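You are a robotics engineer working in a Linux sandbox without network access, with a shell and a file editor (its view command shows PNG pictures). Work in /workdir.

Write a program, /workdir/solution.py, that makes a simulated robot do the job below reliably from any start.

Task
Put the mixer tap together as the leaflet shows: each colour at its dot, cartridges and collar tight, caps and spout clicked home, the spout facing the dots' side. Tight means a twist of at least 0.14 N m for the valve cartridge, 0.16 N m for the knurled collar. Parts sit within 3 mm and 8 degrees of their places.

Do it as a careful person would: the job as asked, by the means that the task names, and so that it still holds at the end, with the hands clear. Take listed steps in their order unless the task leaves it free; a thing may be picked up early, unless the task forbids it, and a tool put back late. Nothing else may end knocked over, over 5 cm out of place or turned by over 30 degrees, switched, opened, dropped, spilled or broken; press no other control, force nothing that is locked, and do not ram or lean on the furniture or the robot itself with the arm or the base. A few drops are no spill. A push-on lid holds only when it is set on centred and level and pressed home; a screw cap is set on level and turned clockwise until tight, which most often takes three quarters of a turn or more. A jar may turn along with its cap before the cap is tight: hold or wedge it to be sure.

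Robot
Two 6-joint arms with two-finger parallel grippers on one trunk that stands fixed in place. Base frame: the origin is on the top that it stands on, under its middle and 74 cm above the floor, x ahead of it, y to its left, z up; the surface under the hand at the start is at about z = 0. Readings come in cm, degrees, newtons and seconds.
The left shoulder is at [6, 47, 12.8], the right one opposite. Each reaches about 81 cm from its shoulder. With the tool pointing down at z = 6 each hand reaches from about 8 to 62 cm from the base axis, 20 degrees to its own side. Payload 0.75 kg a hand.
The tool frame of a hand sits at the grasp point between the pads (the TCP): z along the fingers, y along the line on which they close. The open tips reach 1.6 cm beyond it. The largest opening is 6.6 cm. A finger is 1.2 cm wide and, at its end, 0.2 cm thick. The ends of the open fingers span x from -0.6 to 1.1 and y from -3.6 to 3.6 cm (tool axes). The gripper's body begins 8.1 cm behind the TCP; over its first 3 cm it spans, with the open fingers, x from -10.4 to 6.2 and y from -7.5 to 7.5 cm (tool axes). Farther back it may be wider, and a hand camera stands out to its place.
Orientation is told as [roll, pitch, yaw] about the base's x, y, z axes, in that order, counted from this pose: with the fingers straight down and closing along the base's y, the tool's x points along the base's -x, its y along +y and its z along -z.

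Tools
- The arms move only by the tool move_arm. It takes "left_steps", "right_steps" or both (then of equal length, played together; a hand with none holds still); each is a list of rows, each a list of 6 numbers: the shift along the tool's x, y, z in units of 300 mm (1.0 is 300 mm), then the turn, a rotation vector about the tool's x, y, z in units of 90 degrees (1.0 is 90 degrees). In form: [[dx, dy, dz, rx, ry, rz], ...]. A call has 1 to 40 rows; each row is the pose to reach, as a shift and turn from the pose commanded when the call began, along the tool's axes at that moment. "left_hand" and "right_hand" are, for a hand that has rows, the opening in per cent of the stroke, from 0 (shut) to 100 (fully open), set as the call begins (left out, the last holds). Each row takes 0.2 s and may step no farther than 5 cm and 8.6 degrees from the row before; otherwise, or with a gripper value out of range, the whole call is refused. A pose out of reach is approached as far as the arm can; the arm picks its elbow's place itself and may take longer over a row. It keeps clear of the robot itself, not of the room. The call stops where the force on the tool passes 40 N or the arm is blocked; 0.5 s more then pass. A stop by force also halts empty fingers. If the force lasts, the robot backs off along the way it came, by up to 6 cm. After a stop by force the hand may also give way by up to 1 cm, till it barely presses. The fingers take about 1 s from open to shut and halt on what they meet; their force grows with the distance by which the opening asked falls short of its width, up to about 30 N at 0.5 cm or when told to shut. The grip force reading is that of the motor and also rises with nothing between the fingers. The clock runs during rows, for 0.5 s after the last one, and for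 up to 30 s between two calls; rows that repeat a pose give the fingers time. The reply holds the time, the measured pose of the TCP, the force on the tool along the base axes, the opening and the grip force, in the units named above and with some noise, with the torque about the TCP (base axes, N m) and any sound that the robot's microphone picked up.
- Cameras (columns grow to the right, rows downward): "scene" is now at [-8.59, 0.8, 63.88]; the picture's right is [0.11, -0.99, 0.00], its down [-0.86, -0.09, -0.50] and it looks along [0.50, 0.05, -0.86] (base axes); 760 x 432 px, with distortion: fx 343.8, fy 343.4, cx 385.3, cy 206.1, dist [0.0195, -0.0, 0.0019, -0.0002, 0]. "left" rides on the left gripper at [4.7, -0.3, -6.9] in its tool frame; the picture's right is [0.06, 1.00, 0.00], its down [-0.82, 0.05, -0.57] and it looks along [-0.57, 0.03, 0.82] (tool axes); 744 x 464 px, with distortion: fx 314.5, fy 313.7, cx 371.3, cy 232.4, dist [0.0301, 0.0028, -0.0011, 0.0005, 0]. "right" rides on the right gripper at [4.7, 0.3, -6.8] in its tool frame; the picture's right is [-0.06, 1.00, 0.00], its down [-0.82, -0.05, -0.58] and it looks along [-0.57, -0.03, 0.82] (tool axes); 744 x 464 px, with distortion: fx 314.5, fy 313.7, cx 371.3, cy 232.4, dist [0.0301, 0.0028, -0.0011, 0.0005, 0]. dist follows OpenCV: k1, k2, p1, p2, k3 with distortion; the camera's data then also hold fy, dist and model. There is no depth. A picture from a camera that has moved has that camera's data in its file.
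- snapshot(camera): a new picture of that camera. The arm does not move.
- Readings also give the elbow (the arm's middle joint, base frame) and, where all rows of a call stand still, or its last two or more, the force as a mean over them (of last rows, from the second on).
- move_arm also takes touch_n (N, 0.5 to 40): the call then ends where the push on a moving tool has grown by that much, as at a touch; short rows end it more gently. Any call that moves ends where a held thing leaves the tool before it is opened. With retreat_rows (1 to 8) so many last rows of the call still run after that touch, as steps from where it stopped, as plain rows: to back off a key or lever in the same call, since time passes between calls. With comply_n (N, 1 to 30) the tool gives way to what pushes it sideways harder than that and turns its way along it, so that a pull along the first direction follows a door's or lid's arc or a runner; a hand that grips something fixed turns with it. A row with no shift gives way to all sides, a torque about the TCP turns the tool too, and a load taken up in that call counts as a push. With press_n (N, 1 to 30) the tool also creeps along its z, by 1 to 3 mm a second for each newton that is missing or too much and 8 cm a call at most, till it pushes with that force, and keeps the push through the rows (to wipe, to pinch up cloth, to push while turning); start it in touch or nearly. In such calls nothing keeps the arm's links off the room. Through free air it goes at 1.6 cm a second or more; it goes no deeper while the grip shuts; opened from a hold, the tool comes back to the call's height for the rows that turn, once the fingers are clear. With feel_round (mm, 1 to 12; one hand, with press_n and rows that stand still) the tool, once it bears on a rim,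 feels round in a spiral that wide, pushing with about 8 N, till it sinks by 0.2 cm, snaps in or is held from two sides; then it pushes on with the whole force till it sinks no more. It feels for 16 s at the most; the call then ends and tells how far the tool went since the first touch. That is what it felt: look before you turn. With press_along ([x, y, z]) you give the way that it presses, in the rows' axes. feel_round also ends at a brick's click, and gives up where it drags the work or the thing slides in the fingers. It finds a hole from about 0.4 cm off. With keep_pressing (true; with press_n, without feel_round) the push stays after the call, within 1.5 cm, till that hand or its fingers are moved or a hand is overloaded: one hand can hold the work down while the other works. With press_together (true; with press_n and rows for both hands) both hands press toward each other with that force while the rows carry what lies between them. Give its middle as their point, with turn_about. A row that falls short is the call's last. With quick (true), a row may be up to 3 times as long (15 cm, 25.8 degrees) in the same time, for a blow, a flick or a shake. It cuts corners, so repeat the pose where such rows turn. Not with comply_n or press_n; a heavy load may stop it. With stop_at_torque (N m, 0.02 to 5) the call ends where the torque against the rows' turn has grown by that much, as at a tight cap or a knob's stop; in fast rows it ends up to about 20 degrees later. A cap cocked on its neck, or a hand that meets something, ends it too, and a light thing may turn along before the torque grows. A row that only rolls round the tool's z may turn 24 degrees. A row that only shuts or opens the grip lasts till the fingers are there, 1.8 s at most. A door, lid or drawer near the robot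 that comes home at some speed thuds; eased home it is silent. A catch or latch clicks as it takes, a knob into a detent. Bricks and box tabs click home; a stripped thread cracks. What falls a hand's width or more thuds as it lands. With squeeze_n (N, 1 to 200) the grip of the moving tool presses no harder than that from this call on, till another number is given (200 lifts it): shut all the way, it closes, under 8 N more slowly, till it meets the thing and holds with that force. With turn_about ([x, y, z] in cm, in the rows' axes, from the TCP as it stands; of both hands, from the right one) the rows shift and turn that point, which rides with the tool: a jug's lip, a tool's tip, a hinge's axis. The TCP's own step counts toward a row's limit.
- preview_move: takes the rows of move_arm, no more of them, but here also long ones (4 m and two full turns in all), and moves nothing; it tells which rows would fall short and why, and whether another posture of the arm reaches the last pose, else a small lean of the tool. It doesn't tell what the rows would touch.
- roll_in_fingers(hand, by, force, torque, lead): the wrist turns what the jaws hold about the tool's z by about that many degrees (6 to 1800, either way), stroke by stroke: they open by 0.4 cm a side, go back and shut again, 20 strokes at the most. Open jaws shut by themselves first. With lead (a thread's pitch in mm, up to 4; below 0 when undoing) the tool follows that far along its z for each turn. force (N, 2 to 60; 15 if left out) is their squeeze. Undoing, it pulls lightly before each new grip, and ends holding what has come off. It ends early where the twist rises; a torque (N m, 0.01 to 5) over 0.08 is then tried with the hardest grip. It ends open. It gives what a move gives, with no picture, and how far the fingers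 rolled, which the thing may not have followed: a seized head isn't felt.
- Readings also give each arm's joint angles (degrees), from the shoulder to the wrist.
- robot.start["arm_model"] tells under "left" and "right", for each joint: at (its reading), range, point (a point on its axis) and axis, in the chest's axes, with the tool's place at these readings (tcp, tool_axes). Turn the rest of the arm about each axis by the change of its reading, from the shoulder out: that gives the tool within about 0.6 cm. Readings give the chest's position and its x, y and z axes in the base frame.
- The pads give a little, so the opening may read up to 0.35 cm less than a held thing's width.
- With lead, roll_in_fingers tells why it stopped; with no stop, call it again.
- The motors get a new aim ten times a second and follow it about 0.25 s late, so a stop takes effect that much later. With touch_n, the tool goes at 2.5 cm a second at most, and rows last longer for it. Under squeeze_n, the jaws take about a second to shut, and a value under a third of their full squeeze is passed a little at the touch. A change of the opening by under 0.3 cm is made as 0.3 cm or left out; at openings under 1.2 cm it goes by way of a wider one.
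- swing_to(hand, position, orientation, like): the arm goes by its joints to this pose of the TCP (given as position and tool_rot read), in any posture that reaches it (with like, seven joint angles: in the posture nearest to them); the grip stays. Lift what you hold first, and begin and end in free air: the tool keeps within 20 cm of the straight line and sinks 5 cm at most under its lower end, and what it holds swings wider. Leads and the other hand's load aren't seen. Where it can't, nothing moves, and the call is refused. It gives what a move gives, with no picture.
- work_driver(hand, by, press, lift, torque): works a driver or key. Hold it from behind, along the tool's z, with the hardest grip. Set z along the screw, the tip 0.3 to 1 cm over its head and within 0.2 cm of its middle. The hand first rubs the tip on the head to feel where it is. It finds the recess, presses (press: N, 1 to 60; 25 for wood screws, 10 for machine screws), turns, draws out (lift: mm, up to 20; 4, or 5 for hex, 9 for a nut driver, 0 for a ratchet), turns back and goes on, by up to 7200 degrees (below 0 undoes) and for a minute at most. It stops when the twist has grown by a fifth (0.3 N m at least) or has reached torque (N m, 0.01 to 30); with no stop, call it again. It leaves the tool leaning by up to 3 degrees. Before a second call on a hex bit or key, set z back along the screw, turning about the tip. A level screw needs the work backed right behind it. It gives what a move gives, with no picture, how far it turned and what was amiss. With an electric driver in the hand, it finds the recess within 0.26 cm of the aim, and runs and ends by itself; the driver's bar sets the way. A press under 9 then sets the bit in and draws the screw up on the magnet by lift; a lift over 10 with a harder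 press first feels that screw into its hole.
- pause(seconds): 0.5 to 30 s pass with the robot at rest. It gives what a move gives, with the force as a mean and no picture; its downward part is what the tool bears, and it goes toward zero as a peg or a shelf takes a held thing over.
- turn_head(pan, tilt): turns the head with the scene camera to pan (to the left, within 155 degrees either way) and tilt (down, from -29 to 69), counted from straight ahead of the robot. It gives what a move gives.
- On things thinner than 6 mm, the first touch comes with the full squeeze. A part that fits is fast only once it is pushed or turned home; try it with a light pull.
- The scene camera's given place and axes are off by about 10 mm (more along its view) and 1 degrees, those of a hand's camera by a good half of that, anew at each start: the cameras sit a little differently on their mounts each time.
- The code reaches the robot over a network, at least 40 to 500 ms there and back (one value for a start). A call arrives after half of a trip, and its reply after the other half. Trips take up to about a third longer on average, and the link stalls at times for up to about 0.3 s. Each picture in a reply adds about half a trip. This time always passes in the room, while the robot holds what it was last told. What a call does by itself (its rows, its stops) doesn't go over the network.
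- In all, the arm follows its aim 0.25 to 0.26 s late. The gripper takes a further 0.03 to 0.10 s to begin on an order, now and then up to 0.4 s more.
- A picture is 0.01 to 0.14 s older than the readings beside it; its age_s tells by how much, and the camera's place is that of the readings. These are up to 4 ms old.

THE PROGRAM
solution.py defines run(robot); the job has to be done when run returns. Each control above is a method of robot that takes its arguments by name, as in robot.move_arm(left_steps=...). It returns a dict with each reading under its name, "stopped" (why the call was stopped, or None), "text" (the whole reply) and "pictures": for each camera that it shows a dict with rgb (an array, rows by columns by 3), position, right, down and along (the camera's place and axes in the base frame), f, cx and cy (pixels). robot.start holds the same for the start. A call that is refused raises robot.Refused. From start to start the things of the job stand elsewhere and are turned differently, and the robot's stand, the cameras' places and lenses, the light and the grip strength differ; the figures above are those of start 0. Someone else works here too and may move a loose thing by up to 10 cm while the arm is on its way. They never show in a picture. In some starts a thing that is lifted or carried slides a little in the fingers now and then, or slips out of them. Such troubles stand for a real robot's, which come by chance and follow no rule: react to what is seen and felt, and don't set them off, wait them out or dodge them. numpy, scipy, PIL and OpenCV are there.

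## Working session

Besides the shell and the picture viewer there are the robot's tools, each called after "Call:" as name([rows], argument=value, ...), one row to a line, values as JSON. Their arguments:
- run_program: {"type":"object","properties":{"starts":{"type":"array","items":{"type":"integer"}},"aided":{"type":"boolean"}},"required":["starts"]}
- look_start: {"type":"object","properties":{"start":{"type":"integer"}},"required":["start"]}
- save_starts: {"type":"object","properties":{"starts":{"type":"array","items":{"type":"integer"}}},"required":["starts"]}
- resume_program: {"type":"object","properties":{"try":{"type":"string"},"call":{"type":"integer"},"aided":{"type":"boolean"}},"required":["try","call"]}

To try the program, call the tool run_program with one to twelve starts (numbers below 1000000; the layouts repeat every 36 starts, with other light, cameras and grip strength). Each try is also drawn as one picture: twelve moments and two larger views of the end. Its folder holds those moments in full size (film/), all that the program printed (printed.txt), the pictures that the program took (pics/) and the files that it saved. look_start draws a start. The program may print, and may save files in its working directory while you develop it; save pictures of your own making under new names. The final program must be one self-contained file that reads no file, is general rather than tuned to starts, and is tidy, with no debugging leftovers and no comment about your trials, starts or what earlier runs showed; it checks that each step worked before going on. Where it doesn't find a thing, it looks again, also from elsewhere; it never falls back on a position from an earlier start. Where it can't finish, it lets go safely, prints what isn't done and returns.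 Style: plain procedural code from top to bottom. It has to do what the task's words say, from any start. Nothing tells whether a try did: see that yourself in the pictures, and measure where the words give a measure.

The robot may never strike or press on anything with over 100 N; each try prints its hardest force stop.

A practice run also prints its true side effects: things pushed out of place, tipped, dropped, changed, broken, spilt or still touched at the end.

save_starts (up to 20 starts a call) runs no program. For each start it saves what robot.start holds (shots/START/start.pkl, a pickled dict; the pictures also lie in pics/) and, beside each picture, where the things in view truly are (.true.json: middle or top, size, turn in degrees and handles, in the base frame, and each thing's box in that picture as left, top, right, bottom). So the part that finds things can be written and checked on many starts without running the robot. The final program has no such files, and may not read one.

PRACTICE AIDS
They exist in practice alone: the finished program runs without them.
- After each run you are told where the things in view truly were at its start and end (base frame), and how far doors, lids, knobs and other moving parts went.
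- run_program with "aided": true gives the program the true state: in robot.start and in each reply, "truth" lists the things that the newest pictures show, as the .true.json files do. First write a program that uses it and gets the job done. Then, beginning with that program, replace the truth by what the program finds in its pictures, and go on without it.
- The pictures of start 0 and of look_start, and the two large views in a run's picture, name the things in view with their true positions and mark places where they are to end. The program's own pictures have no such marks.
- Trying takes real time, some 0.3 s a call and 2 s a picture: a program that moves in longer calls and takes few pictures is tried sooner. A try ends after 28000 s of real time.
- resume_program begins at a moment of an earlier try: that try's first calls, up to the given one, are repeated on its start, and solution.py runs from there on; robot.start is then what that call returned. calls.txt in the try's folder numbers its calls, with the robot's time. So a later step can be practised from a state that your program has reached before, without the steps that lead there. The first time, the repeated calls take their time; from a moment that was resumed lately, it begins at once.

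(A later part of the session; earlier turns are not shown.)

```bash
cd /workdir; cat src/a_base.py src/c_shapes.py src/d_find.py
```

```text
import cv2
import numpy as np
from scipy.optimize import least_squares
from scipy.sparse import coo_matrix
from scipy.sparse.csgraph import connected_components
from scipy.spatial import cKDTree
from scipy.spatial.transform import Rotation

# ---------------------------------------------------------------- arm geometry (cm, degrees)

SIDE = {'left': -1, 'right': 1}
UPPER_ARM, FOREARM, HAND_LENGTH, ELBOW_BEND = 30.585, 30.0, 19.97, 11.23
JOINT_LOW = np.array([-60, -100, 24, -150, 12, -170])
JOINT_HIGH = np.array([74.5, 67, 168, 150, 122, 170])
FULL_OPENING = 6.6
DOWN = np.diag([-1.0, 1.0, -1.0])
UP = np.array([0.0, 0.0, 1.0])
ARM = {}


def turn(axis, degrees):
    """Rotation matrices about the x, y or z axis (0, 1, 2)."""
    angle = np.radians(degrees)
    i, j = (axis + 1) % 3, (axis + 2) % 3
    R = np.zeros(np.shape(angle) + (3, 3))
    R[..., axis, axis] = 1
    R[..., i, i] = R[..., j, j] = np.cos(angle)
    R[..., j, i] = np.sin(angle)
    R[..., i, j] = -np.sin(angle)
    return R


def frame(R=np.eye(3), p=(0, 0, 0)):
    T = np.zeros(np.broadcast_shapes(np.shape(R)[:-2], np.shape(p)[:-1]) + (4, 4))
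    T[..., :3, :3], T[..., :3, 3], T[..., 3, 3] = R, p, 1
    return T


def twist(v):
    """The frame given by a shift and a rotation vector."""
    return frame(Rotation.from_rotvec(v[3:6], degrees=True).as_matrix(), v[:3])


def rotvec(R):
    return Rotation.from_matrix(R[..., :3, :3]).as_rotvec(degrees=True)


def carry(T, points):
    return points @ np.swapaxes(T[..., :3, :3], -1, -2) + T[..., None, :3, 3]


def shifted(T, shift):
    return frame(p=shift) @ T


def length(v):
    return np.linalg.norm(v, axis=-1)


def wrap(degrees, period=360):
    return (degrees + period / 2) % period - period / 2


def heading_of(T):
    return np.degrees(np.arctan2(T[..., 1, 0], T[..., 0, 0]))


def tip_frame(p, heading, pitch=0.0):
    """Fingertips at p, closing level and across the heading; a negative pitch leans them along it."""
    return frame(turn(2, heading) @ turn(1, pitch) @ DOWN, p)


def shoulder(hand):
    return np.array([6.0, -47.0 * SIDE[hand], 12.8])


def forward(hand, q):
    """Tool frame and elbow for the joint angles q."""
    s = SIDE[hand]
    plane = turn(2, s * q[..., 0])
    fore = plane @ turn(1, q[..., 1] + q[..., 2])
    R = fore @ turn(2, s * q[..., 3]) @ turn(1, q[..., 4]) @ turn(2, s * q[..., 5])
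    elbow = shoulder(hand) + UPPER_ARM * (plane @ turn(1, q[..., 1] + ELBOW_BEND))[..., 2]
    return frame(R, elbow + FOREARM * fore[..., 2] + HAND_LENGTH * R[..., 2]), elbow


def inverse(hand, T):
    """Joint angles for tool frames, elbow up; what lies beyond reach gets a stretched elbow."""
    s = SIDE[hand]
    wrist = T[..., :3, 3] - HAND_LENGTH * T[..., :3, 2] - shoulder(hand)
    heading = np.degrees(np.arctan2(wrist[..., 1], wrist[..., 0]))
    bend = np.arccos(np.clip((length(wrist) ** 2 - UPPER_ARM ** 2 - FOREARM ** 2) / (2 * UPPER_ARM * FOREARM), -1, 1))
    lean = np.degrees(np.arctan2(length(wrist[..., :2]), wrist[..., 2])
                      - np.arctan2(FOREARM * np.sin(bend), UPPER_ARM + FOREARM * np.cos(bend)))
    bend = np.degrees(bend)
    M = np.swapaxes(turn(2, heading) @ turn(1, lean + bend), -1, -2) @ T[..., :3, :3]
    return np.stack([s * heading, lean - ELBOW_BEND, bend + ELBOW_BEND,
                     s * np.degrees(np.arctan2(M[..., 1, 2], M[..., 0, 2])),
                     np.degrees(np.arccos(np.clip(M[..., 2, 2], -1, 1))),
                     s * np.degrees(np.arctan2(M[..., 2, 1], -M[..., 2, 0]))], -1)


def flange(hand, q):
    """Where the tool truly is for the joint readings q."""
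    return ARM[hand]['base'] @ forward(hand, q + ARM[hand]['offset'])[0]


def tips(hand, q=None):
    return flange(hand, ARM[hand]['q'] if q is None else q) @ ARM[hand]['tips']


def joints_for(hand, T):
    arm = ARM[hand]
    return inverse(hand, np.linalg.inv(arm['base']) @ T @ np.linalg.inv(arm['tips'])) - arm['offset']


def in_range(q, spare=0.0):
    return ((q > JOINT_LOW + spare) & (q < JOINT_HIGH - spare)).all(-1)


# ---------------------------------------------------------------- the things, as sets of round solids

def solid(start, end, radius, colour='chrome', hole=0.0, taper=None, rims=True):
    """A cylinder or cone between two points; plain numbers are heights on the z axis."""
    start, end = [np.array(p, float) if np.ndim(p) else p * UP for p in (start, end)]
    axis = (end - start) / length(end - start)
    across = np.cross([0.36, 0.48, 0.8], axis)
    across /= length(across)
    return {'T': frame(np.c_[across, np.cross(axis, across), axis], start), 'height': length(end - start),
            'radii': (radius, taper or radius), 'hole': hole, 'colour': colour, 'rims': rims}


def moved(shape, T):
    return [dict(s, T=T @ s['T']) for s in shape]


def arch(degrees):
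    return np.array([ARCH_RADIUS * (1 - np.cos(np.radians(degrees))), 0, ARCH_HEIGHT + ARCH_RADIUS * np.sin(np.radians(degrees))])


ARCH_RADIUS, ARCH_HEIGHT, BOSS_SPACING = 4.3, 10.2, 7.5
SHAPES = {
    'seat seal': [solid(0, 0.8, 0.9, 'black', 0.42)],
    'base ring': [solid(0, 0.8, 2.3, 'black', 1.6)],
    'shroud': [solid(0, 3.0, 2.0, hole=1.6), solid(3.0, 3.4, 2.0, hole=0.5, taper=1.6)],
    'handle': [solid(0, 1.6, 1.1, hole=0.52)] + [
        solid(UP + a * d, UP + b * d, r, rims=False) for d in turn(2, np.arange(4) * 90)[..., 0]
        for a, b, r in ((1.1, 2.0, 0.35), (2.05, 2.75, 0.52))],
    'strainer': [solid(0, 0.8, 1.25, 'green')],
    'bush': [solid(0, 1.4, 1.25, 'white', 0.95)],
    'spout seal': [solid(0, 0.8, 1.25, 'orange', 0.97)],
    'collar': [solid(0, 1.2, 2.2, hole=1.85), solid(1.2, 1.8, 2.2, hole=0.98, taper=2.12)],
    'spout': [solid(2.6, 3.5, 1.3), solid(3.5, ARCH_HEIGHT, 0.9, rims=False),
              solid(arch(180), arch(180) - 2.7 * UP, 0.95, rims=False)]
    + [solid(arch(a), arch(a + 20), 0.9, rims=False) for a in range(0, 180, 20)],
    'spigot': [solid(0.2, 2.6, 0.85, 'brass'), solid(2.6, 3.5, 1.3), solid(3.5, ARCH_HEIGHT, 0.9, rims=False)],
    'stand': [solid(0, 2.6, 2.5, 'dark')],
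    'middle boss': [solid(4.4, 7.4, 1.77, 'brass', 1.37)],
}
for tint in ('red', 'blue'):
    SHAPES[tint + ' boss'] = [solid(4.4, 6.4, 1.46, 'brass', 1.04)]
    SHAPES[tint + ' cap'] = [solid(0, 0.8, 0.9, tint), solid(0.8, 1.2, 0.9, tint, taper=0.7)]
    SHAPES[tint + ' cartridge'] = [solid(0, 1.2, 0.9, 'brass'), solid(1.2, 2.4, 1.35, 'brass'),
                                   solid(2.4, 3.0, 1.2, tint), solid(3.0, 5.8, 0.4, 'brass')]
SHAPES['bosses'] = (SHAPES['middle boss'] + moved(SHAPES['red boss'], frame(p=[0, BOSS_SPACING, 0]))
                    + moved(SHAPES['blue boss'], frame(p=[0, -BOSS_SPACING, 0])))


# ---------------------------------------------------------------- finding shapes in pictures

# Mean and spread of log(red / green), log(green / blue) and log brightness, as compared with the table.
COLOURS = {
    'wood': [[0.10, 0.16, 0.0], [0.08, 0.15, 0.3]], 'dark': [[0.15, 0.12, -0.8], [0.12, 0.17, 0.35]],
    'black': [[-0.08, -0.08, -0.7], [0.1, 0.12, 0.55]], 'white': [[-0.06, -0.08, 0.35], [0.08, 0.1, 0.3]],
    'green': [[-0.75, 0.45, -0.3], [0.2, 0.2, 0.6]], 'orange': [[0.42, 0.54, -0.1], [0.12, 0.17, 0.35]],
    'brass': [[0.22, 0.95, -0.4], [0.13, 0.3, 0.45]], 'red': [[0.85, 0.1, -0.45], [0.3, 0.18, 0.55]],
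    'blue': [[-0.52, -0.68, -0.25], [0.22, 0.2, 0.5]],
}
LABEL = {name: k + 1 for k, name in enumerate(COLOURS)}


def prepare(view):
    """Add to a view the direction of its edges and its colours as compared with the table's."""
    if 'edges' in view:
        return view
    view['clear'] = clear_pixels(view)
    log = np.log(cv2.GaussianBlur(view['rgb'].astype(np.float32), (0, 0), 0.8) + 10)
    gx, gy = cv2.Sobel(log, -1, 1, 0) / 8, cv2.Sobel(log, -1, 0, 1) / 8
    xx, yy, xy = (gx * gx).mean(2), (gy * gy).mean(2), (gx * gy).mean(2)
    edges = np.dstack([xx - yy, 2 * xy]) * (view['clear'] / (xx + yy + 0.045 ** 2))[..., None]
    view['edges'] = np.round(edges * 127).astype(np.int16)
    colours = np.dstack([log[..., 0] - log[..., 1], log[..., 1] - log[..., 2], log.mean(2)])
    small, weight = colours[2::4, 2::4], view['clear'][2::4, 2::4]
    weight = weight * np.exp(-((small[..., :2] - [0.26, 0.36]) ** 2 / [0.15 ** 2, 0.2 ** 2]).sum(2)).astype(np.float32) + np.float32(1e-9)
    table = cv2.GaussianBlur(small * weight[..., None], (0, 0), 15) / cv2.GaussianBlur(weight, (0, 0), 15)[..., None]
    colours -= cv2.resize(table, colours.shape[1::-1]) * np.float32([0.5, 0.5, 1])
    misfit = [(((colours - mean) / spread) ** 2) @ np.float32([0.5] * 3) + np.log(spread).sum()
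              for mean, spread in np.float32(list(COLOURS.values()))]
    view['colours'] = (np.argmin(misfit, 0) + 1).astype(np.uint8) * view['clear']
    return view


def hidden(points, eye, shape):
    """Which points some solid of the shape hides from the eye."""
    T = np.array([s['T'] for s in shape])
    p = (points - T[:, None, :3, 3]) @ T[:, :3, :3]
    d = ((eye - points) / length(eye - points)[:, None]) @ T[:, :3, :3] + 1e-9
    height, outer, hole = np.array([[s['height'], min(s['radii']), s['hole']] for s in shape]).T[..., None]
    ends = np.sort([-p[..., 2] / d[..., 2], (height - p[..., 2]) / d[..., 2]], 0)
    a, b, c = (d[..., :2] ** 2).sum(2), (p * d)[..., :2].sum(2), (p[..., :2] ** 2).sum(2)
    inside = []
    for radius in (outer - 0.03, hole + 0.03 * (hole > 0)):
        half = np.sqrt(np.maximum(b * b - a * (c - radius ** 2), 0))
        inside.append(np.maximum(np.minimum((half - b) / a, ends[1]) - np.maximum((-half - b) / a, np.maximum(ends[0], 0)), 0))
    return (inside[0] - inside[1] > 0.06).any(0)


def outline(shape, eye, spacing, others=()):
    """What the eye sees of a shape: edge points with their directions, and surface points with their colours."""
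    edges, skin, colours = [], [], []
    for s in shape:
        (r0, r1), height, hole = s['radii'], s['height'], s['hole']
        angles = np.linspace(0, 2 * np.pi, max(int(6.3 * r0 / spacing), 8), endpoint=False)
        out, onward = [np.c_[np.cos(a), np.sin(a), 0 * a] for a in (angles, angles + np.pi / 2)]
        e = (eye - s['T'][:3, 3]) @ s['T'][:3, :3]
        found = []
        if s['rims']:
            found = [[r * out + z * UP, onward] for r, z in ((r0, 0), (r1, height))[r0 != r1:]]
            found += [[hole * out + height * (e[2] > 0) * UP, onward]] * (hole > 0)
        share = (np.arange(int(height / spacing + 0.5))[:, None] + 0.5) / max(int(height / spacing + 0.5), 1)
        if r0 == r1 and length(e[:2]) > 1.2 * r0:
            for a in np.arctan2(e[1], e[0]) + np.array([-1, 1]) * np.arccos(r0 / length(e[:2])):
                found.append([[r0 * np.cos(a), r0 * np.sin(a), 0] + share * height * UP, 0 * share + UP])
        edges += [np.stack([carry(s['T'], p), d @ s['T'][:3, :3].T], 1) for p, d in found]
        if s['colour'] != 'chrome':
            top = out[::2] * (r1 + hole) / 2 + height * (e[2] > 0) * UP
            side = out[out @ e > 0.35 * length(e)] * (r0 + r1) / 2 + height / 2 * UP
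            skin.append(carry(s['T'], np.r_[top[:len(top) * int(abs(e[2]) > 0.3 * length(e))], side]))
            colours += [LABEL[s['colour']]] * len(skin[-1])
    edges, skin = np.concatenate(edges), np.concatenate(skin + [np.zeros((0, 3))])
    seen = ~hidden(np.r_[edges[:, 0], skin], eye, list(shape) + list(others))
    return edges[seen[:len(edges)]], skin[seen[len(edges):]], np.array(colours)[seen[len(edges):]]


def likeness(shape, poses, views, others=(), spacing=0.3):
    """How well the views show the shape at each of some nearby poses, by edges and colours: 0 to 1."""
    middle, sums, weights = poses[len(poses) // 2], np.zeros((2, len(poses))), np.zeros((2, 1))
    back = np.linalg.inv(middle)
    for view in views:
        edges, skin, colours = outline(shape, carry(back, view['T'][None, :3, 3])[0], spacing, moved(others, back))
        at = project(view, carry(middle, np.r_[edges[:, 0], skin]))
        clear = sample(prepare(view)['clear'], at) > 0
        along = project(view, carry(middle, edges[:, 0] + 0.01 * edges[:, 1])) - at[:len(edges)]
        angle = 2 * np.arctan2(along[:, 1], along[:, 0])
        pixels = project(view, carry(poses, np.r_[edges[:, 0], skin]))
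        across = -np.c_[np.cos(angle), np.sin(angle)] * clear[:len(edges), None] / 127
        sums[0] += (sample(view['edges'], pixels[:, :len(edges)]) * across).sum((1, 2))
        sums[1] += (sample(view['colours'], pixels[:, len(edges):]) == colours) @ (1.0 * clear[len(edges):])
        weights[:, 0] += clear[:len(edges)].sum(), clear[len(edges):].sum()
    edges, colours = (sums + [[0], [1]]) / (weights + [[8], [1]])
    return edges * (0.3 + 0.7 * colours)


def fit(shape, pose, views, spans, step, others=(), rounds=3):
    """Search round a pose for the best likeness. Each span is a shift and a turn about the pose's origin, either way."""
    spans = np.array(spans, float)
    size = max(length(s['T'][:3, 3]) + s['radii'][0] for s in shape)
    reach = length(spans[:, :3]) + np.radians(length(spans[:, 3:])) * size
    for _ in range(rounds):
        counts = np.ceil(reach / step - 1e-6).astype(int)
        grid = np.stack(np.meshgrid(*[np.linspace(-1, 1, 2 * n + 1) for n in counts], indexing='ij'), -1).reshape(-1, len(spans)) @ spans
        poses = frame(Rotation.from_rotvec(grid[:, 3:], degrees=True).as_matrix() @ pose[:3, :3], pose[:3, 3] + grid[:, :3])
        scores = likeness(shape, poses, views, others, np.clip(3 * step, 0.15, 0.5))
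        pose, spans, reach, step = poses[scores.argmax()], spans / counts[:, None] * 0.8, reach / counts * 0.8, step * 0.4
    return pose, scores.max()


def sliding(cm, degrees=0):
    """Spans for a thing that slides, and perhaps turns, on a level surface."""
    return [[cm, 0, 0, 0, 0, 0], [0, cm, 0, 0, 0, 0]] + [[0, 0, 0, 0, 0, degrees]] * (degrees > 0)


def best_views(views, point, count):
    """The views that show the surroundings of a point largest."""
    around = point + 1.2 * turn(2, np.arange(4) * 90)[..., 0]
    views = [v for v in views if sample(prepare(v)['clear'], project(v, around)).all() and v['T'][2, 3] > point[2] + 3]
    return sorted(views, key=lambda v: length(v['T'][:3, 3] - point) ** 2 / (v['T'][2, 3] - point[2]))[:count]


def plan_view(views, grid):
    """For level points: how much the views show there of edges (0) and of each colour (its label)."""
    total, weights = np.zeros(grid.shape[:2] + (len(LABEL) + 1,)), 1e-9
    for view in views:
        pixels, sight = project(prepare(view), grid), view['T'][:3, 3] - grid
        labels = sample(view['colours'], pixels)
        weight = (labels > 0) * np.maximum(sight[..., 2] / length(sight) - 0.4, 0) / length(sight)
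        shares = 1.0 * (labels[..., None] == np.arange(len(LABEL) + 1))
        shares[..., 0] = length(sample(view['edges'], pixels) / 127)
        total, weights = total + shares * weight[..., None], weights + weight
    return total / weights[..., None]


# ---------------------------------------------------------------- finding the things on the table

CELL = 0.3
TABLE = np.stack(np.meshgrid(np.arange(-6, 70, CELL), np.arange(-56, 70, CELL), [0.0], indexing='ij'), -1)[:, :, 0]
BOARD = np.array([[-5.1, -12, 0], [4.2, 12, 2.4]])
SHEET = np.array([21, 29.7, 0])  # the leaflet's upper corner
RACK = np.array([[-2, -7.5, 0], [2, 7.5, 1.3]])
TYPICAL_LIKENESS = {'strainer': 0.7, 'spout seal': 0.65, 'red cartridge': 0.35, 'blue cartridge': 0.35, 'red cap': 0.6,
                    'blue cap': 0.6, 'base ring': 0.5, 'seat seal': 0.65, 'collar': 0.58, 'handle': 0.42, 'shroud': 0.53,
                    'bush': 0.65, 'spout': 0.4}
WORLD = {}


def blurred(image, cm):
    return cv2.GaussianBlur(image, (0, 0), cm / CELL)


def peaks(evidence, count, apart):
    """The places on the table with the most evidence."""
    evidence, least, spots = evidence.copy(), 0.02 * evidence.max(), []
    while len(spots) < count and evidence.max() > least:
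        spots.append(TABLE.reshape(-1, 3)[evidence.argmax()])
        evidence[length(TABLE - spots[-1]) < apart] = 0
    return spots


def patches(image, size):
    return np.maximum(blurred(image, size) - blurred(image, size + 2), 0)


def likely_spots(name, plan, cells, count):
    """Where the plan view has a patch of edges and of the colours that suit a thing, or, for chrome, of crisp edges."""
    shape = SHAPES['stand' if name == 'spout' else name]
    size, labels = 0.8 * max(s['radii'][0] for s in shape), {LABEL.get(s['colour'], 0) for s in shape} | {0}
    evidence = np.prod([patches(plan[..., label], size) for label in labels], 0)
    if len(labels) > 1:
        return peaks(evidence * cells, count, 2)
    crisp = patches(np.abs(plan[..., 0] - blurred(plan[..., 0], 0.5)), 1.2)
    return peaks(evidence * cells, 2 * count, 2) + peaks(crisp * cells, count, 2)


def yawed(angles):
    return frame(turn(2, np.array(angles, float)))


def resting_poses(name):
    """The ways in which a thing may be lying about, with its middle over the origin."""
    if 'cartridge' in name:
        return np.r_[yawed(range(0, 360, 15)) @ frame(turn(1, 90), [-2.9, 0, 1.35]), yawed([0])]
    if name == 'spout':
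        return yawed(range(0, 360, 10)) @ frame(turn(1, 3), [-0.07, 0, 0])
    return yawed({'handle': range(0, 90, 10), 'bosses': range(-90, 90, 6)}.get(name, [0]))


def recognise(name, spot, views, reach=1.0):
    """The likeliest pose of a thing near a spot, and its likeness."""
    shape, near, rests = SHAPES[name], best_views(views, spot, 4), resting_poses(name)
    core = [s for s in shape if length(s['T'][:2, 3]) + length(s['T'][:2, 2]) < 0.01]
    if name in ('handle', 'spout'):
        pose, score = fit(core, frame(p=spot), near, sliding(reach), 0.2, rounds=1)
        spot, reach = pose[:3, 3], 0.2
        if score < 0.15:
            return pose, 0
    pose = max((fit(shape, shifted(rest, spot), near, sliding(reach), 0.2, rounds=1) for rest in rests), key=lambda f: f[1])[0]
    return fit(shape, pose, near, sliding(0.3, 6 * (len(rests) > 1)), 0.12)


def middle_of(name, pose):
    return carry(pose, np.mean([s['T'][:3, 3] + s['T'][:3, 2] * s['height'] / 2 for s in SHAPES[name]], 0)[None])[0]


def sight_landmarks(views, things, reach):
    """Sightings of the things' middles, each measured in one view alone, and their heights."""
    sightings, heights = [], {}
    for thing in things:
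        name, pose, landmark, rows = thing['name'], thing['pose'], -1 - len(heights), []
        for view in best_views(views, pose[:3, 3], 10):
            own, score = fit(SHAPES[name], pose, [view], sliding(reach), 0.15)
            seen = (middle_of(name, own) - view['T'][:3, 3]) @ view['T'][:3, :3]
            if score > 0.4:
                rows.append([view['number'], landmark, *(seen[:2] / seen[2])])
        if len(rows) >= 2:
            sightings, heights[landmark] = sightings + rows, middle_of(name, pose)[2]
    return np.array(sightings).reshape(-1, 4), heights


def find_leaflet(points):
    """The leaflet's frame (x along its foot from its middle, y up its face), from the features on it."""
    points = points[points[:, 2] > 1]
    trios = points[np.random.default_rng(0).integers(len(points), size=(400, 3))]
    normals = np.cross(trios[:, 1] - trios[:, 0], trios[:, 2] - trios[:, 0])
    flat = np.abs(((points - trios[:, :1]) * normals[:, None]).sum(2)) < 0.4 * length(normals)[:, None]
    points = points[flat[flat.sum(1).argmax()]]
    normal = np.linalg.svd(points - points.mean(0))[2][2]
    normal *= np.sign(normal[2])
    foot = np.cross(UP, normal) / length(normal[:2])
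    slope = np.cross(normal, foot)
    ends = np.percentile((points - points.mean(0)) @ foot, [1.5, 98.5])
    origin = points.mean(0) + foot * ends.mean() - slope * points[:, 2].mean() / slope[2]
    WORLD['leaflet'] = frame(np.c_[foot, slope, normal], origin)


def centre_leaflet(views):
    """Shift the leaflet's frame along its foot till both side edges lie on steps from white to the browner room."""
    shifts, steps = np.arange(-4, 4, 0.1), 0
    for way in (-1, 1):
        strip = carry(WORLD['leaflet'], np.stack(np.meshgrid(shifts + way * SHEET[0], np.arange(1, 14, 0.5), [0]), -1)[:, :, 0])
        for view in views:
            pixels = project(view, strip)
            colours, seen = np.log(sample(view['rgb'], pixels) + 10.0), sample(prepare(view)['clear'], pixels)
            paleness = 2 * colours[..., 2] - colours[..., 0]
            steps += way * ((paleness[:, :-6] - paleness[:, 6:]).clip(-0.4, 0.4) * seen[:, :-6] * seen[:, 6:]).sum(0)
    WORLD['leaflet'] = WORLD['leaflet'] @ frame(p=[shifts[steps.argmax() + 3], 0, 0])


def within(T, low, high):
    """The cells of the table within a rectangle that lies along the x axis of T."""
    offset = (TABLE - T[:3, 3]) @ turn(2, heading_of(T))[:, :2]
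    return ((offset > low) & (offset < high)).all(-1)


def open_table():
    """The cells of the table where loose things can lie."""
    cells = ~within(WORLD['leaflet'], [1 - SHEET[0], 0], [SHEET[0] - 1, 40]) & (length(TABLE) > 6)
    for hand in SIDE:
        offset = (TABLE - shoulder(hand))[..., :2]
        cells &= (length(offset) > 11.5) & ((offset[..., 0] > 0) | (offset[..., 1] * SIDE[hand] > 8))
    for name, corners in (('tap', BOARD), ('rack', RACK)):
        if name in WORLD:
            cells &= ~within(WORLD[name], *corners[:, :2])
    return cells


def find_tap(views):
    """The tap's frame, with the dots toward -x, and the side of each colour."""
    brass = blurred(plan_view(views, TABLE + 5.5 * UP)[..., LABEL['brass']] * open_table(), 1.2)
    tap, score = max((recognise('bosses', spot, views, 1.6) for spot in peaks(brass, 7, 4)), key=lambda f: f[1])
    for pose in tap @ yawed([0, 180]):
        dots = carry(pose, np.array([[[-4 + dx, y, 2.4] for dx in (-0.4, 0, 0.4)] for y in (-BOSS_SPACING, BOSS_SPACING)]))
        shares = plan_view(views, dots).mean(1)[:, [LABEL['red'], LABEL['blue']]]
        red = int(shares[1, 0] + shares[0, 1] > shares[0, 0] + shares[1, 1])
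        if score > 0.15 and min(shares[red, 0], shares[1 - red, 1]) > 0.15:
            WORLD.update(tap=pose, bosses={'red': (2 * red - 1) * BOSS_SPACING, 'blue': (1 - 2 * red) * BOSS_SPACING, 'middle': 0})
    DEBUG['tap'] = score, shares  # DEBUG


def find_rack(views):
    """The frame of the low rack: where edges best make up all four sides of its outline."""
    edges = plan_view(views, TABLE + RACK[1, 2] * UP)[..., 0]
    edges, half, tries = (edges - blurred(edges, 1)) * open_table(), RACK[1, :2], []
    for yaw in range(-90, 90, 3):
        offset = CELL * np.stack(np.meshgrid(*[np.arange(-28, 29)] * 2, indexing='ij'), -1) @ turn(2, yaw)[:2, :2]
        sides = [(np.abs(offset[..., k] - way * half[k]) < 0.35) & (np.abs(offset[..., 1 - k]) < half[1 - k])
                 for k in (0, 1) for way in (-1, 1)]
        sides = np.array([cv2.filter2D(edges, -1, side / side.sum()) for side in sides])
        score = sides.min(0) + sides.mean(0)
        tries.append((score.max(), frame(turn(2, yaw), TABLE.reshape(-1, 3)[score.argmax()])))
    DEBUG['rack'] = max(t[0] for t in tries)  # DEBUG
    WORLD['rack'] = max(tries, key=lambda t: t[0])[1]


def footprint(name, pose, margin):
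    """The cells of the table under and round a thing."""
    cells = np.zeros(TABLE.shape[:2], bool)
    for s in moved(SHAPES[name], pose):
        for point in carry(s['T'], np.linspace(0, s['height'], 3)[:, None] * UP):
            cells |= length((TABLE - point)[..., :2]) < s['radii'][0] + margin
    return cells


def find_things(views, names, known=(), area=True, count=10):
    """Search the table for things of these names, apart from the known ones. Returns those that were found."""
    cells, found, plans, tries = open_table() & area, list(known), {}, []
    for thing in known:
        cells &= ~footprint(thing['name'], thing['pose'], 0.3)
    for name in dict.fromkeys(names):
        level = 3.2 if name == 'shroud' else 1.1
        if level not in plans:
            plans[level] = plan_view(views, TABLE + level * UP)
        tries += [(*recognise(name, spot, views, 1.8), name) for spot in likely_spots(name, plans[level], cells, count)]
    DEBUG['tries'] = tries  # DEBUG
    for pose, score, name in sorted(tries, key=lambda t: -t[1] / TYPICAL_LIKENESS[t[2]]):
        wanted = sum(thing['name'] == name for thing in found[len(known):]) < names.count(name)
        apart = all(length((middle_of(name, pose) - middle_of(thing['name'], thing['pose']))[:2]) > 2.2 for thing in found)
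        if wanted and apart and score > 0.45 * TYPICAL_LIKENESS[name]:
            found.append({'name': name, 'pose': pose})
    return found[len(known):]


def calibrate(views):
    """Work out both arms' errors from the survey: by the fingers, by features, and by parts of known height."""
    for hand in SIDE:
        sight_fingers(hand, [view for view in views if view['hand'] == hand])
    for number, view in enumerate(views):
        view['number'] = number
    features = match_features(views)
    find_leaflet(adjust(views, features, {}))
    for reach in (2, 0.6):
        marks = find_things(views, ['strainer', 'spout seal', 'red cap', 'blue cap'] + ['seat seal', 'base ring'] * 2, count=4)
        sightings, heights = sight_landmarks(views, marks, reach)
        find_leaflet(adjust(views, np.r_[features, sightings], heights))
    centre_leaflet(views)
```

```bash
cd /workdir; cat src/b_calib.py; cat exp/dbg.py; cat exp/res.py; cat build.sh; cat an.py; cat st.sh; ls runs | tail -20; du -sh runs; df -h /workdir | tail -1
```

```text
# ---------------------------------------------------------------- cameras

FOCAL = 314
FINGER_EDGES = np.array([[[0.87, 0.155, 1.67], [1.52, 1.62, -1.6]],
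                         [[0.87, -0.01, 1.67], [-0.12, -0.015, 1.66]],
                         [[-0.12, -0.015, 1.66], [-1.32, 0.32, -1.6]]])


def stated_pose(picture):
    U, _, V = np.linalg.svd(np.array([picture['right'], picture['down'], picture['along']]).T)
    return frame(U @ V, picture['position'])


def look(robot, hand):
    """A picture by a hand's camera, together with its lens and the place that it was taken from."""
    arm, picture = ARM[hand], robot.snapshot(camera=hand)['pictures'][hand]
    arm['q'] = inverse(hand, stated_pose(picture) @ np.linalg.inv(arm['stated mount']))
    return {'hand': hand, 'q': arm['q'], 'width': arm['width'], 'T': flange(hand, arm['q']) @ arm['mount'],
            'rgb': np.ascontiguousarray(picture['rgb']), 'focal': np.array([picture['f'], picture.get('fy', picture['f'])]),
            'centre': np.array([picture['cx'], picture['cy']]), 'dist': np.array(picture.get('dist', [0] * 5), float)}


def project(view, points, T=None):
    T = view['T'] if T is None else T
    P = (points - T[:3, 3]) @ T[:3, :3]
    u = np.clip(P[..., :2] / np.maximum(P[..., 2:], 0.1), -3, 3)
    k1, k2, p1, p2 = view['dist'][:4]
    r = (u ** 2).sum(-1, keepdims=True)
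    u = u * (1 + k1 * r + k2 * r * r + 2 * (u * [p2, p1]).sum(-1, keepdims=True)) + r * [p2, p1]
    return u * view['focal'] + view['centre']


def undistort(view, pixels):
    K = np.c_[np.r_[np.diag(view['focal']), [[0, 0]]], np.r_[view['centre'], 1]]
    return cv2.undistortPoints(np.array(pixels, float).reshape(-1, 1, 2), K, view['dist']).reshape(-1, 2)


def sample(image, pixels):
    flat = pixels.reshape(-1, 2)
    grid = np.zeros((len(flat) // 256 + 1, 256, 2), np.float32)
    grid.reshape(-1, 2)[:len(flat)] = flat
    values = cv2.remap(image, grid, None, cv2.INTER_NEAREST if image.dtype == np.uint8 else cv2.INTER_LINEAR)
    return values.reshape((-1,) + image.shape[2:])[:len(flat)].reshape(pixels.shape[:-1] + image.shape[2:])


def finger_edges(width, shares):
    """Points on the edges of both fingers that a hand camera sees in outline: finger, edge, point, xyz."""
    points = FINGER_EDGES[:, None, 0] + np.array(shares)[:, None] * (FINGER_EDGES[:, None, 1] - FINGER_EDGES[:, None, 0])
    return np.array([(points + [0, width / 2, 0]) * [1, side, 1] for side in (-1, 1)])


def clear_pixels(view, margin=4):
    """1 where the picture shows something other than the camera's own fingers."""
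    mask = np.ones(view['rgb'].shape[:2], np.uint8)
    for outer, _, inner in project(view, finger_edges(view['width'], [0, 1]), ARM[view['hand']]['mount']):
        beyond = [edge[0] + 1500 * (edge[1] - edge[0]) / length(edge[1] - edge[0]) for edge in (inner, outer)]
        cv2.fillPoly(mask, [np.array([outer[0], inner[0]] + beyond, np.int32)], 0)
    return cv2.erode(mask, np.ones((2 * margin + 1, 2 * margin + 1), np.uint8))


def sight_fingers(hand, views):
    """Find how the camera sits on the hand from the outline of the open fingers."""
    view, stated = views[0], ARM[hand]['stated mount']
    mean = np.mean([np.log(v['rgb'].mean(2) + 20) for v in views], 0).astype(np.float32)
    shares = np.linspace(0.1, 0.9, 14)
    points = finger_edges(FULL_OPENING, shares)
    along = project(view, finger_edges(FULL_OPENING, shares + 0.01), stated) - project(view, points, stated)
    outward = along[..., ::-1] * [1, -1] / length(along)[..., None] * np.outer([1, -1], [-1, 1, 1])[..., None, None]
    points, outward = points.reshape(-1, 3), outward.reshape(-1, 2)
    shifts = np.stack(np.meshgrid(*[np.arange(-1.6, 1.61, 0.1)] * 2, np.arange(-3.6, 3.61, 0.3)), -1).reshape(-1, 3)
    shifts = shifts @ stated[:3, :3].T
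    pixels = project(view, points - shifts[:, None], stated)
    soft = cv2.GaussianBlur(mean, (0, 0), 3)
    contrast = np.minimum(sample(soft, pixels - 5 * outward), sample(soft, pixels + 5 * outward)) > 0
    contrast = contrast * np.clip(sample(soft, pixels + 5 * outward) - sample(soft, pixels - 5 * outward), -1, 1)
    x = np.r_[shifts[contrast.sum(1).argmax()], 0, 0, 0]
    soft = np.exp(cv2.GaussianBlur(mean, (0, 0), 1))
    for reach in (12, 6, 3):
        pixels, steps = project(view, points, stated_with(hand, x)), np.arange(-reach, reach + 0.01, 0.1)
        rise = cv2.GaussianBlur(np.gradient(sample(soft, pixels[:, None] + steps[:, None] * outward[:, None]), axis=1), (0, 0), 5, sigmaY=0.01)
        edge = pixels + steps[rise.argmax(1), None] * outward

        def misfit(x, edge=edge):
            return ((project(view, points, stated_with(hand, x)) - edge) * outward).sum(1)
        x = least_squares(lambda x: np.r_[misfit(x), x / [3, 3, 3, 1, 1, 1]], x, loss='cauchy', f_scale=reach / 6).x
    good = np.abs(misfit(x)) < 0.8
    ARM[hand].update({'errors': np.r_[np.zeros(12), x], 'mount': stated_with(hand, x), 'finger misfit': lambda x: misfit(x)[good]})


def stated_with(hand, x):
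    stated = ARM[hand]['stated mount']
    return frame(twist(x)[:3, :3] @ stated[:3, :3], stated[:3, 3] + x[:3])


def match_features(views):
    """Features seen in three views or more: a row for each sighting, with view, feature and direction."""
    sift, spots, looks = cv2.SIFT_create(1800, contrastThreshold=0.008, edgeThreshold=8, enable_precise_upscale=True), [], []
    for view in views:
        keys, words = sift.detectAndCompute(cv2.cvtColor(view['rgb'], cv2.COLOR_RGB2GRAY), clear_pixels(view, 9))
        spots.append(undistort(view, [key.pt for key in keys]))
        looks.append(np.sqrt(words / np.maximum(words.sum(1, keepdims=True), 1)))
    first, links = np.cumsum([0] + [len(s) for s in spots]), []
    for i in range(len(views)):
        for j in range(i):
            alike = looks[i] @ looks[j].T
            a, b = np.arange(len(alike)), alike.argmax(1)
            best, mutual = alike[a, b], alike.max(0)[b]
            alike[a, b] = 0
            keep = (best >= mutual) & (1 - best < 0.52 * (1 - alike.max(1)))
            a, b = a[keep], b[keep]
            if len(a) >= 15:
                fits = cv2.findEssentialMat(spots[i][a], spots[j][b], np.eye(3), cv2.RANSAC, 0.999, 1 / FOCAL, 300)[1]
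                if fits is not None and fits.sum() >= 15:
                    links.append(np.c_[first[i] + a, first[j] + b][fits[:, 0] > 0])
    links = np.concatenate(links)
    feature = connected_components(coo_matrix((np.ones(len(links)), links.T), (first[-1],) * 2), directed=False)[1]
    seen_in = np.repeat(np.arange(len(views)), np.diff(first))
    sightings = np.bincount(feature)
    distinct = np.bincount(np.unique(np.c_[feature, seen_in], axis=0)[:, 0])
    keep = ((sightings >= 3) & (sightings == distinct))[feature]
    return np.c_[seen_in, feature, np.concatenate(spots)][keep]


def camera_poses(views, x):
    """Where the views were taken, given the errors x: for each arm those of its base, its joints and its camera."""
    poses, q = np.zeros((len(views), 4, 4)), np.array([view['q'] for view in views])
    for hand, part in zip(SIDE, x.reshape(2, 18)):
        ARM[hand].update(errors=part, base=frame(p=shoulder(hand)) @ twist(part[:6]) @ frame(p=-shoulder(hand)),
                         offset=part[6:12], mount=stated_with(hand, part[12:]))
        own = [view['hand'] == hand for view in views]
        poses[own] = flange(hand, q[own]) @ ARM[hand]['mount']
    return poses


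def adjust(views, sightings, heights):
    """Bundle adjustment of both arms' errors. Some features lie at known heights.
    Returns the places of the features that were found well."""
    seen_in, directions = sightings[:, 0].astype(int), sightings[:, 2:]
    names, feature = np.unique(sightings[:, 1], return_inverse=True)
    known, level = np.isin(names, list(heights)), np.array([heights.get(name, 0.0) for name in names])
    spread = np.tile([.3, .3, .5, .5, .5, .5, .01, 1, 1, 3, 2, 4, 3, 3, 3, .7, .7, .7], 2)

    def prior(x):
        return np.r_[x / spread, ARM['left']['finger misfit'](x[12:18]) / 0.4, ARM['right']['finger misfit'](x[30:]) / 0.4]
    x = np.r_[ARM['left']['errors'], ARM['right']['errors']]
    T, points = camera_poses(views, x)[seen_in], np.zeros((len(names), 3))
    rays = np.einsum('nij,nj->ni', T[:, :3, :3], np.c_[directions, np.ones(len(T))])
    points[feature] = T[:, :3, 3] + rays * (T[:, 2, 3] / np.maximum(-rays[:, 2], 0.2))[:, None]
    gather = coo_matrix((np.ones(len(T)), (feature, np.arange(len(T))))).tocsr()
    for step in range(36):
        scale, nudges = max(30 * 0.8 ** step, 0.5), x + np.eye(len(x)) * 1e-4
        moved = np.array([camera_poses(views, nudge) for nudge in nudges])
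        T = camera_poses(views, x)
        turns = Rotation.from_matrix((moved[..., :3, :3] @ np.swapaxes(T[:, :3, :3], 1, 2)).reshape(-1, 3, 3)).as_rotvec()
        motion = np.concatenate([moved[..., :3, 3] - T[:, :3, 3], turns.reshape(len(x), -1, 3)], -1).transpose(1, 2, 0) / 1e-4
        R, sight = T[seen_in, :3, :3], points[feature] - T[seen_in, :3, 3]
        P = np.einsum('nji,nj->ni', R, sight)
        depth = np.maximum(P[:, 2:], 3)
        miss = FOCAL * (P[:, :2] / depth - directions)
        weight = 2.5 / np.sqrt(1 + (length(miss) / (scale + known[feature])) ** 2)
        by_point = np.concatenate([np.broadcast_to(np.eye(2), (len(P), 2, 2)), -(P[:, :2] / depth)[..., None]], 2)
        by_point = by_point * (FOCAL * weight / depth[:, 0])[:, None, None] @ np.swapaxes(R, 1, 2)
        by_x = np.concatenate([-by_point, np.cross(by_point, sight[:, None])], 2) @ motion[seen_in]
        miss = miss * weight[:, None]
        V, W, g = [(gather @ (np.swapaxes(by_point, 1, 2) @ M).reshape(len(P), -1)).reshape(len(names), 3, -1)
                   for M in (by_point, by_x, miss[..., None])]
        above = points[:, 2] - level
        firmness = known * 100 / (scale ** 2 + (3 * above) ** 2)
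        V[:, 2, 2] += firmness
        g[:, 2, 0] += firmness * above
        V = np.linalg.inv(V + 0.02 * np.eye(3))
        A = np.r_[by_x.reshape(-1, len(x)), (np.array([prior(nudge) for nudge in nudges]) - prior(x)).T / 1e-4]
        Y, W = (V @ W).reshape(-1, len(x)), W.reshape(-1, len(x))
        change = np.linalg.solve(A.T @ A - W.T @ Y, Y.T @ g.ravel() - A.T @ np.r_[miss.ravel(), prior(x)])
        points -= np.clip((V @ g)[..., 0] + (Y @ change).reshape(-1, 3), -8, 8)
        x = x + change
    for view, T in zip(views, camera_poses(views, x)):
        view['T'] = T
    DEBUG.update(x=x, error=length(miss) / weight, seen_in=seen_in, known=known[feature], points=points, above=above[known])  # DEBUG
    return points[(gather @ (length(miss) / weight > 1.5) == 0) & (np.trace(V, axis1=1, axis2=2) < 0.5)]


import pickle, time, os  # DEBUG
np.set_printoptions(precision=2, suppress=True, linewidth=220)
DEBUG = {'calls': 0, 'truth': [], 'shots': 0}
def note(*a):
    with open('notes.txt', 'a') as f: print(*a, file=f)
def log(tag, view, **more):
    with open('log.pkl', 'ab') as f:
        pickle.dump(dict(tag=tag, view=dict({k: x for k, x in view.items() if k not in ('edges', 'colours', 'clear')}, rgb=cv2.imencode('.jpg', view['rgb'], [1, 97, cv2.IMWRITE_JPEG_SAMPLING_FACTOR, cv2.IMWRITE_JPEG_SAMPLING_FACTOR_444])[1]),
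                         tips=tips(view['hand'], view['q']), truth=DEBUG['truth'], calls=DEBUG['calls'], **more), f)
def describe(T):
    return 'head %.0f pitch %.0f' % (np.degrees(np.arctan2(-T[0, 1], T[1, 1])), np.degrees(np.arctan2(T[2, 0], -T[2, 2])))
def truth_of(robot, hand, thing, fresh=True):
    if not DEBUG['aided']: return ''
    if fresh and DEBUG.get('fresh'): look(robot, hand)
    elif fresh: return ''
    key = thing['name'].split()[-1]; c = tips(hand)[:2, 3]
    T = [t for t in DEBUG['truth'] if t['name'].split()[-1] == key and ('seat' in t['name']) == ('seat' in thing['name'])]
    if not T: return 'unseen'
    t = min(T, key=lambda t: length(np.array(t['centre'][:2]) - c))
    return '%s tilt %s yaw %s' % (t['centre'], t['tilt'], t['yaw'])
def spy(robot, hand, tag, thing=None):
    load = thing or ARM[hand]['load']
    if not DEBUG['aided'] or not load or load['name'] != 'spout': return
    robot.snapshot(camera='scene'); P = load['pose'] if thing else tips(hand) @ load['held']
    note('   spy', tag, 'mid', carry(P, np.array([[4.1, 0, 7.85]]))[0], 'foot %.2f yaw %.0f' % (P[2, 3], heading_of(P) + 90), 'true', [(t['centre'], t['yaw'], t['tilt'], t['foot_top_z']) for t in DEBUG['truth'] if t['name'] == 'tap spout'][:1], ARM[hand]['force'], ARM[hand]['width'])
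def checkpoint(robot, step):
    with open('state%d.pkl' % step, 'wb') as f:
        pickle.dump(dict(arm={h: {k: x for k, x in ARM[h].items() if k != 'finger misfit'} for h in ARM}, world=WORLD, calls=DEBUG['calls']), f)
    pickle.dump(DEBUG.get('moves'), open('moves.pkl', 'wb'))
    note('== step', step, 'calls', DEBUG['calls'], 'cpu %.0f' % time.process_time())
class Spy:
    def __init__(s, robot): s.r, s.start, s.Refused = robot, robot.start, robot.Refused
    def __getattr__(s, n):
        def call(**k):
            r = getattr(s.r, n)(**k); DEBUG['calls'] += 1
            if n == 'snapshot': DEBUG['truth'] = r.get('truth', [])
            h = [l for l in r['text'].splitlines() if l.startswith('heard')]
            if h: note('  ', h, 'call', DEBUG['calls'])
            return r
        return call
plain_run = run
def run(robot):
    DEBUG['aided'] = 'truth' in robot.start
    plain_run(Spy(robot))

import glob
def run(robot):
    DEBUG['aided'] = 'truth' in robot.start
    now = robot.start['time_s']
    for d in sorted(glob.glob('/workdir/runs/0[3-9]*') + glob.glob('/workdir/runs/1*'))[::-1]:
        if not os.path.exists(d + '/calls.txt') or not os.path.exists(d + '/notes.txt'): continue
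        T = {int(l.split()[0]): float(l.split()[1]) for l in open(d + '/calls.txt') if l[0].isdigit()}
        hit = [int(l.split()[2]) for l in open(d + '/notes.txt') if l.startswith('== step') and l.split()[2] != '99' and not (l.split()[2] == '0' and open(d + '/notes.txt').read(7) == 'resumed') and abs(T.get(int(l.split()[4]), -9) - now) < 0.7]
        if hit: break
    else: print('no state for', now); return
    S = pickle.load(open(d + '/state%d.pkl' % hit[0], 'rb')); ARM.update(S['arm']); WORLD.update(S['world']); DEBUG['calls'] = S['calls']
    robot = Spy(robot); note('resumed', d, hit)
    for thing in WORLD['things']: thing.pop('failed', None)
    checkpoint(robot, 0)
    work(robot, hit[0])
cd /workdir; cat src/[a-y]_*.py exp/dbg.py $1 > solution.py; python3 -m py_compile solution.py
import sys,glob,re,numpy as np
HOME={'seat seal':4.8,'red cartridge':8.1,'blue cartridge':8.1,'base ring':4.8,'shroud':6.9,'handle':9.4,'red cap':11.0,'blue cap':11.0,'strainer':4.8,'bush':5.9,'spout seal':7.0,'collar':7.1}
def vec(s): return [np.array(x.replace(',',' ').split(),float) for x in re.findall(r'\[([-\d., e]+)\]',s)]
for d in sorted(glob.glob(f'runs/{sys.argv[1]}*')):
    steps=open(d+'/notes.txt').read().split('== step'); o=[]
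    for st in steps[1:]:
        L=st.splitlines(); n=int(L[0].split()[0]); names=[k for k in list(HOME)+['spout'] for l in L[1:2] if l.startswith(k)]
        if not names: continue
        name=names[0]; f=[]
        pecks=[l for l in L if re.match(r'  down \d',l) and np.abs(vec(l)[0]).max()>0]
        if pecks: f.append('pecks%d'%len(pecks))
        for k in ('FAILED','STOP','found again','pop','thud','relay'): 
            if k in st and not (k=='relay' and st.count(k)<2): f.append(k+str(st.count(k)))
        for l in L:
            if l.startswith('  in hand') and np.abs(vec(l)[0]).max()>.2: f.append('shift%s'%vec(l)[0])
            if l.startswith('  screwed') and not 1000<int(l.split()[1])<1200: f.append('turned'+l.split()[1])
        if ('cap' in name or name=='spout') and 'snap' not in st: f.append('NOSNAP')
        P=[l for l in L if l.startswith('  placed') and vec(l)]
        if P and name in HOME:
            z=vec(P[-1])[0][2]; t=float(P[-1].split('tilt')[1].split()[0])
            if abs(z-HOME[name])>.12 or t>4: f.append('Z%.1f/t%d'%(z,t))
        if f: o.append('%d:%s %s'%(n,name[:2]+name[-3:],','.join(f)))
    print(d[5:],steps[-1].splitlines()[0],'|',' | '.join(o),'|',open(d+'/printed.txt').read()[-300:].strip())
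st () 
{ 
    awk -v a="== step $2 " -v b="== step" 'index($0,a)==1{f=1;next} f&&index($0,b)==1{exit} f' runs/$1/notes.txt | grep -v "route" | cut -c1-${3:-130}
}
038_start3
038_start6
039_start0
040_start0
041_start0
042_start0
043_start4
044_start4
045_start37
045_start38
045_start41
045_start43
045_start44
045_start45
045_start46
045_start47
045_start48
045_start49
045_start50
045_start52
4.7G	runs
/dev/vda        252G  6.7G   75G   9% /
```

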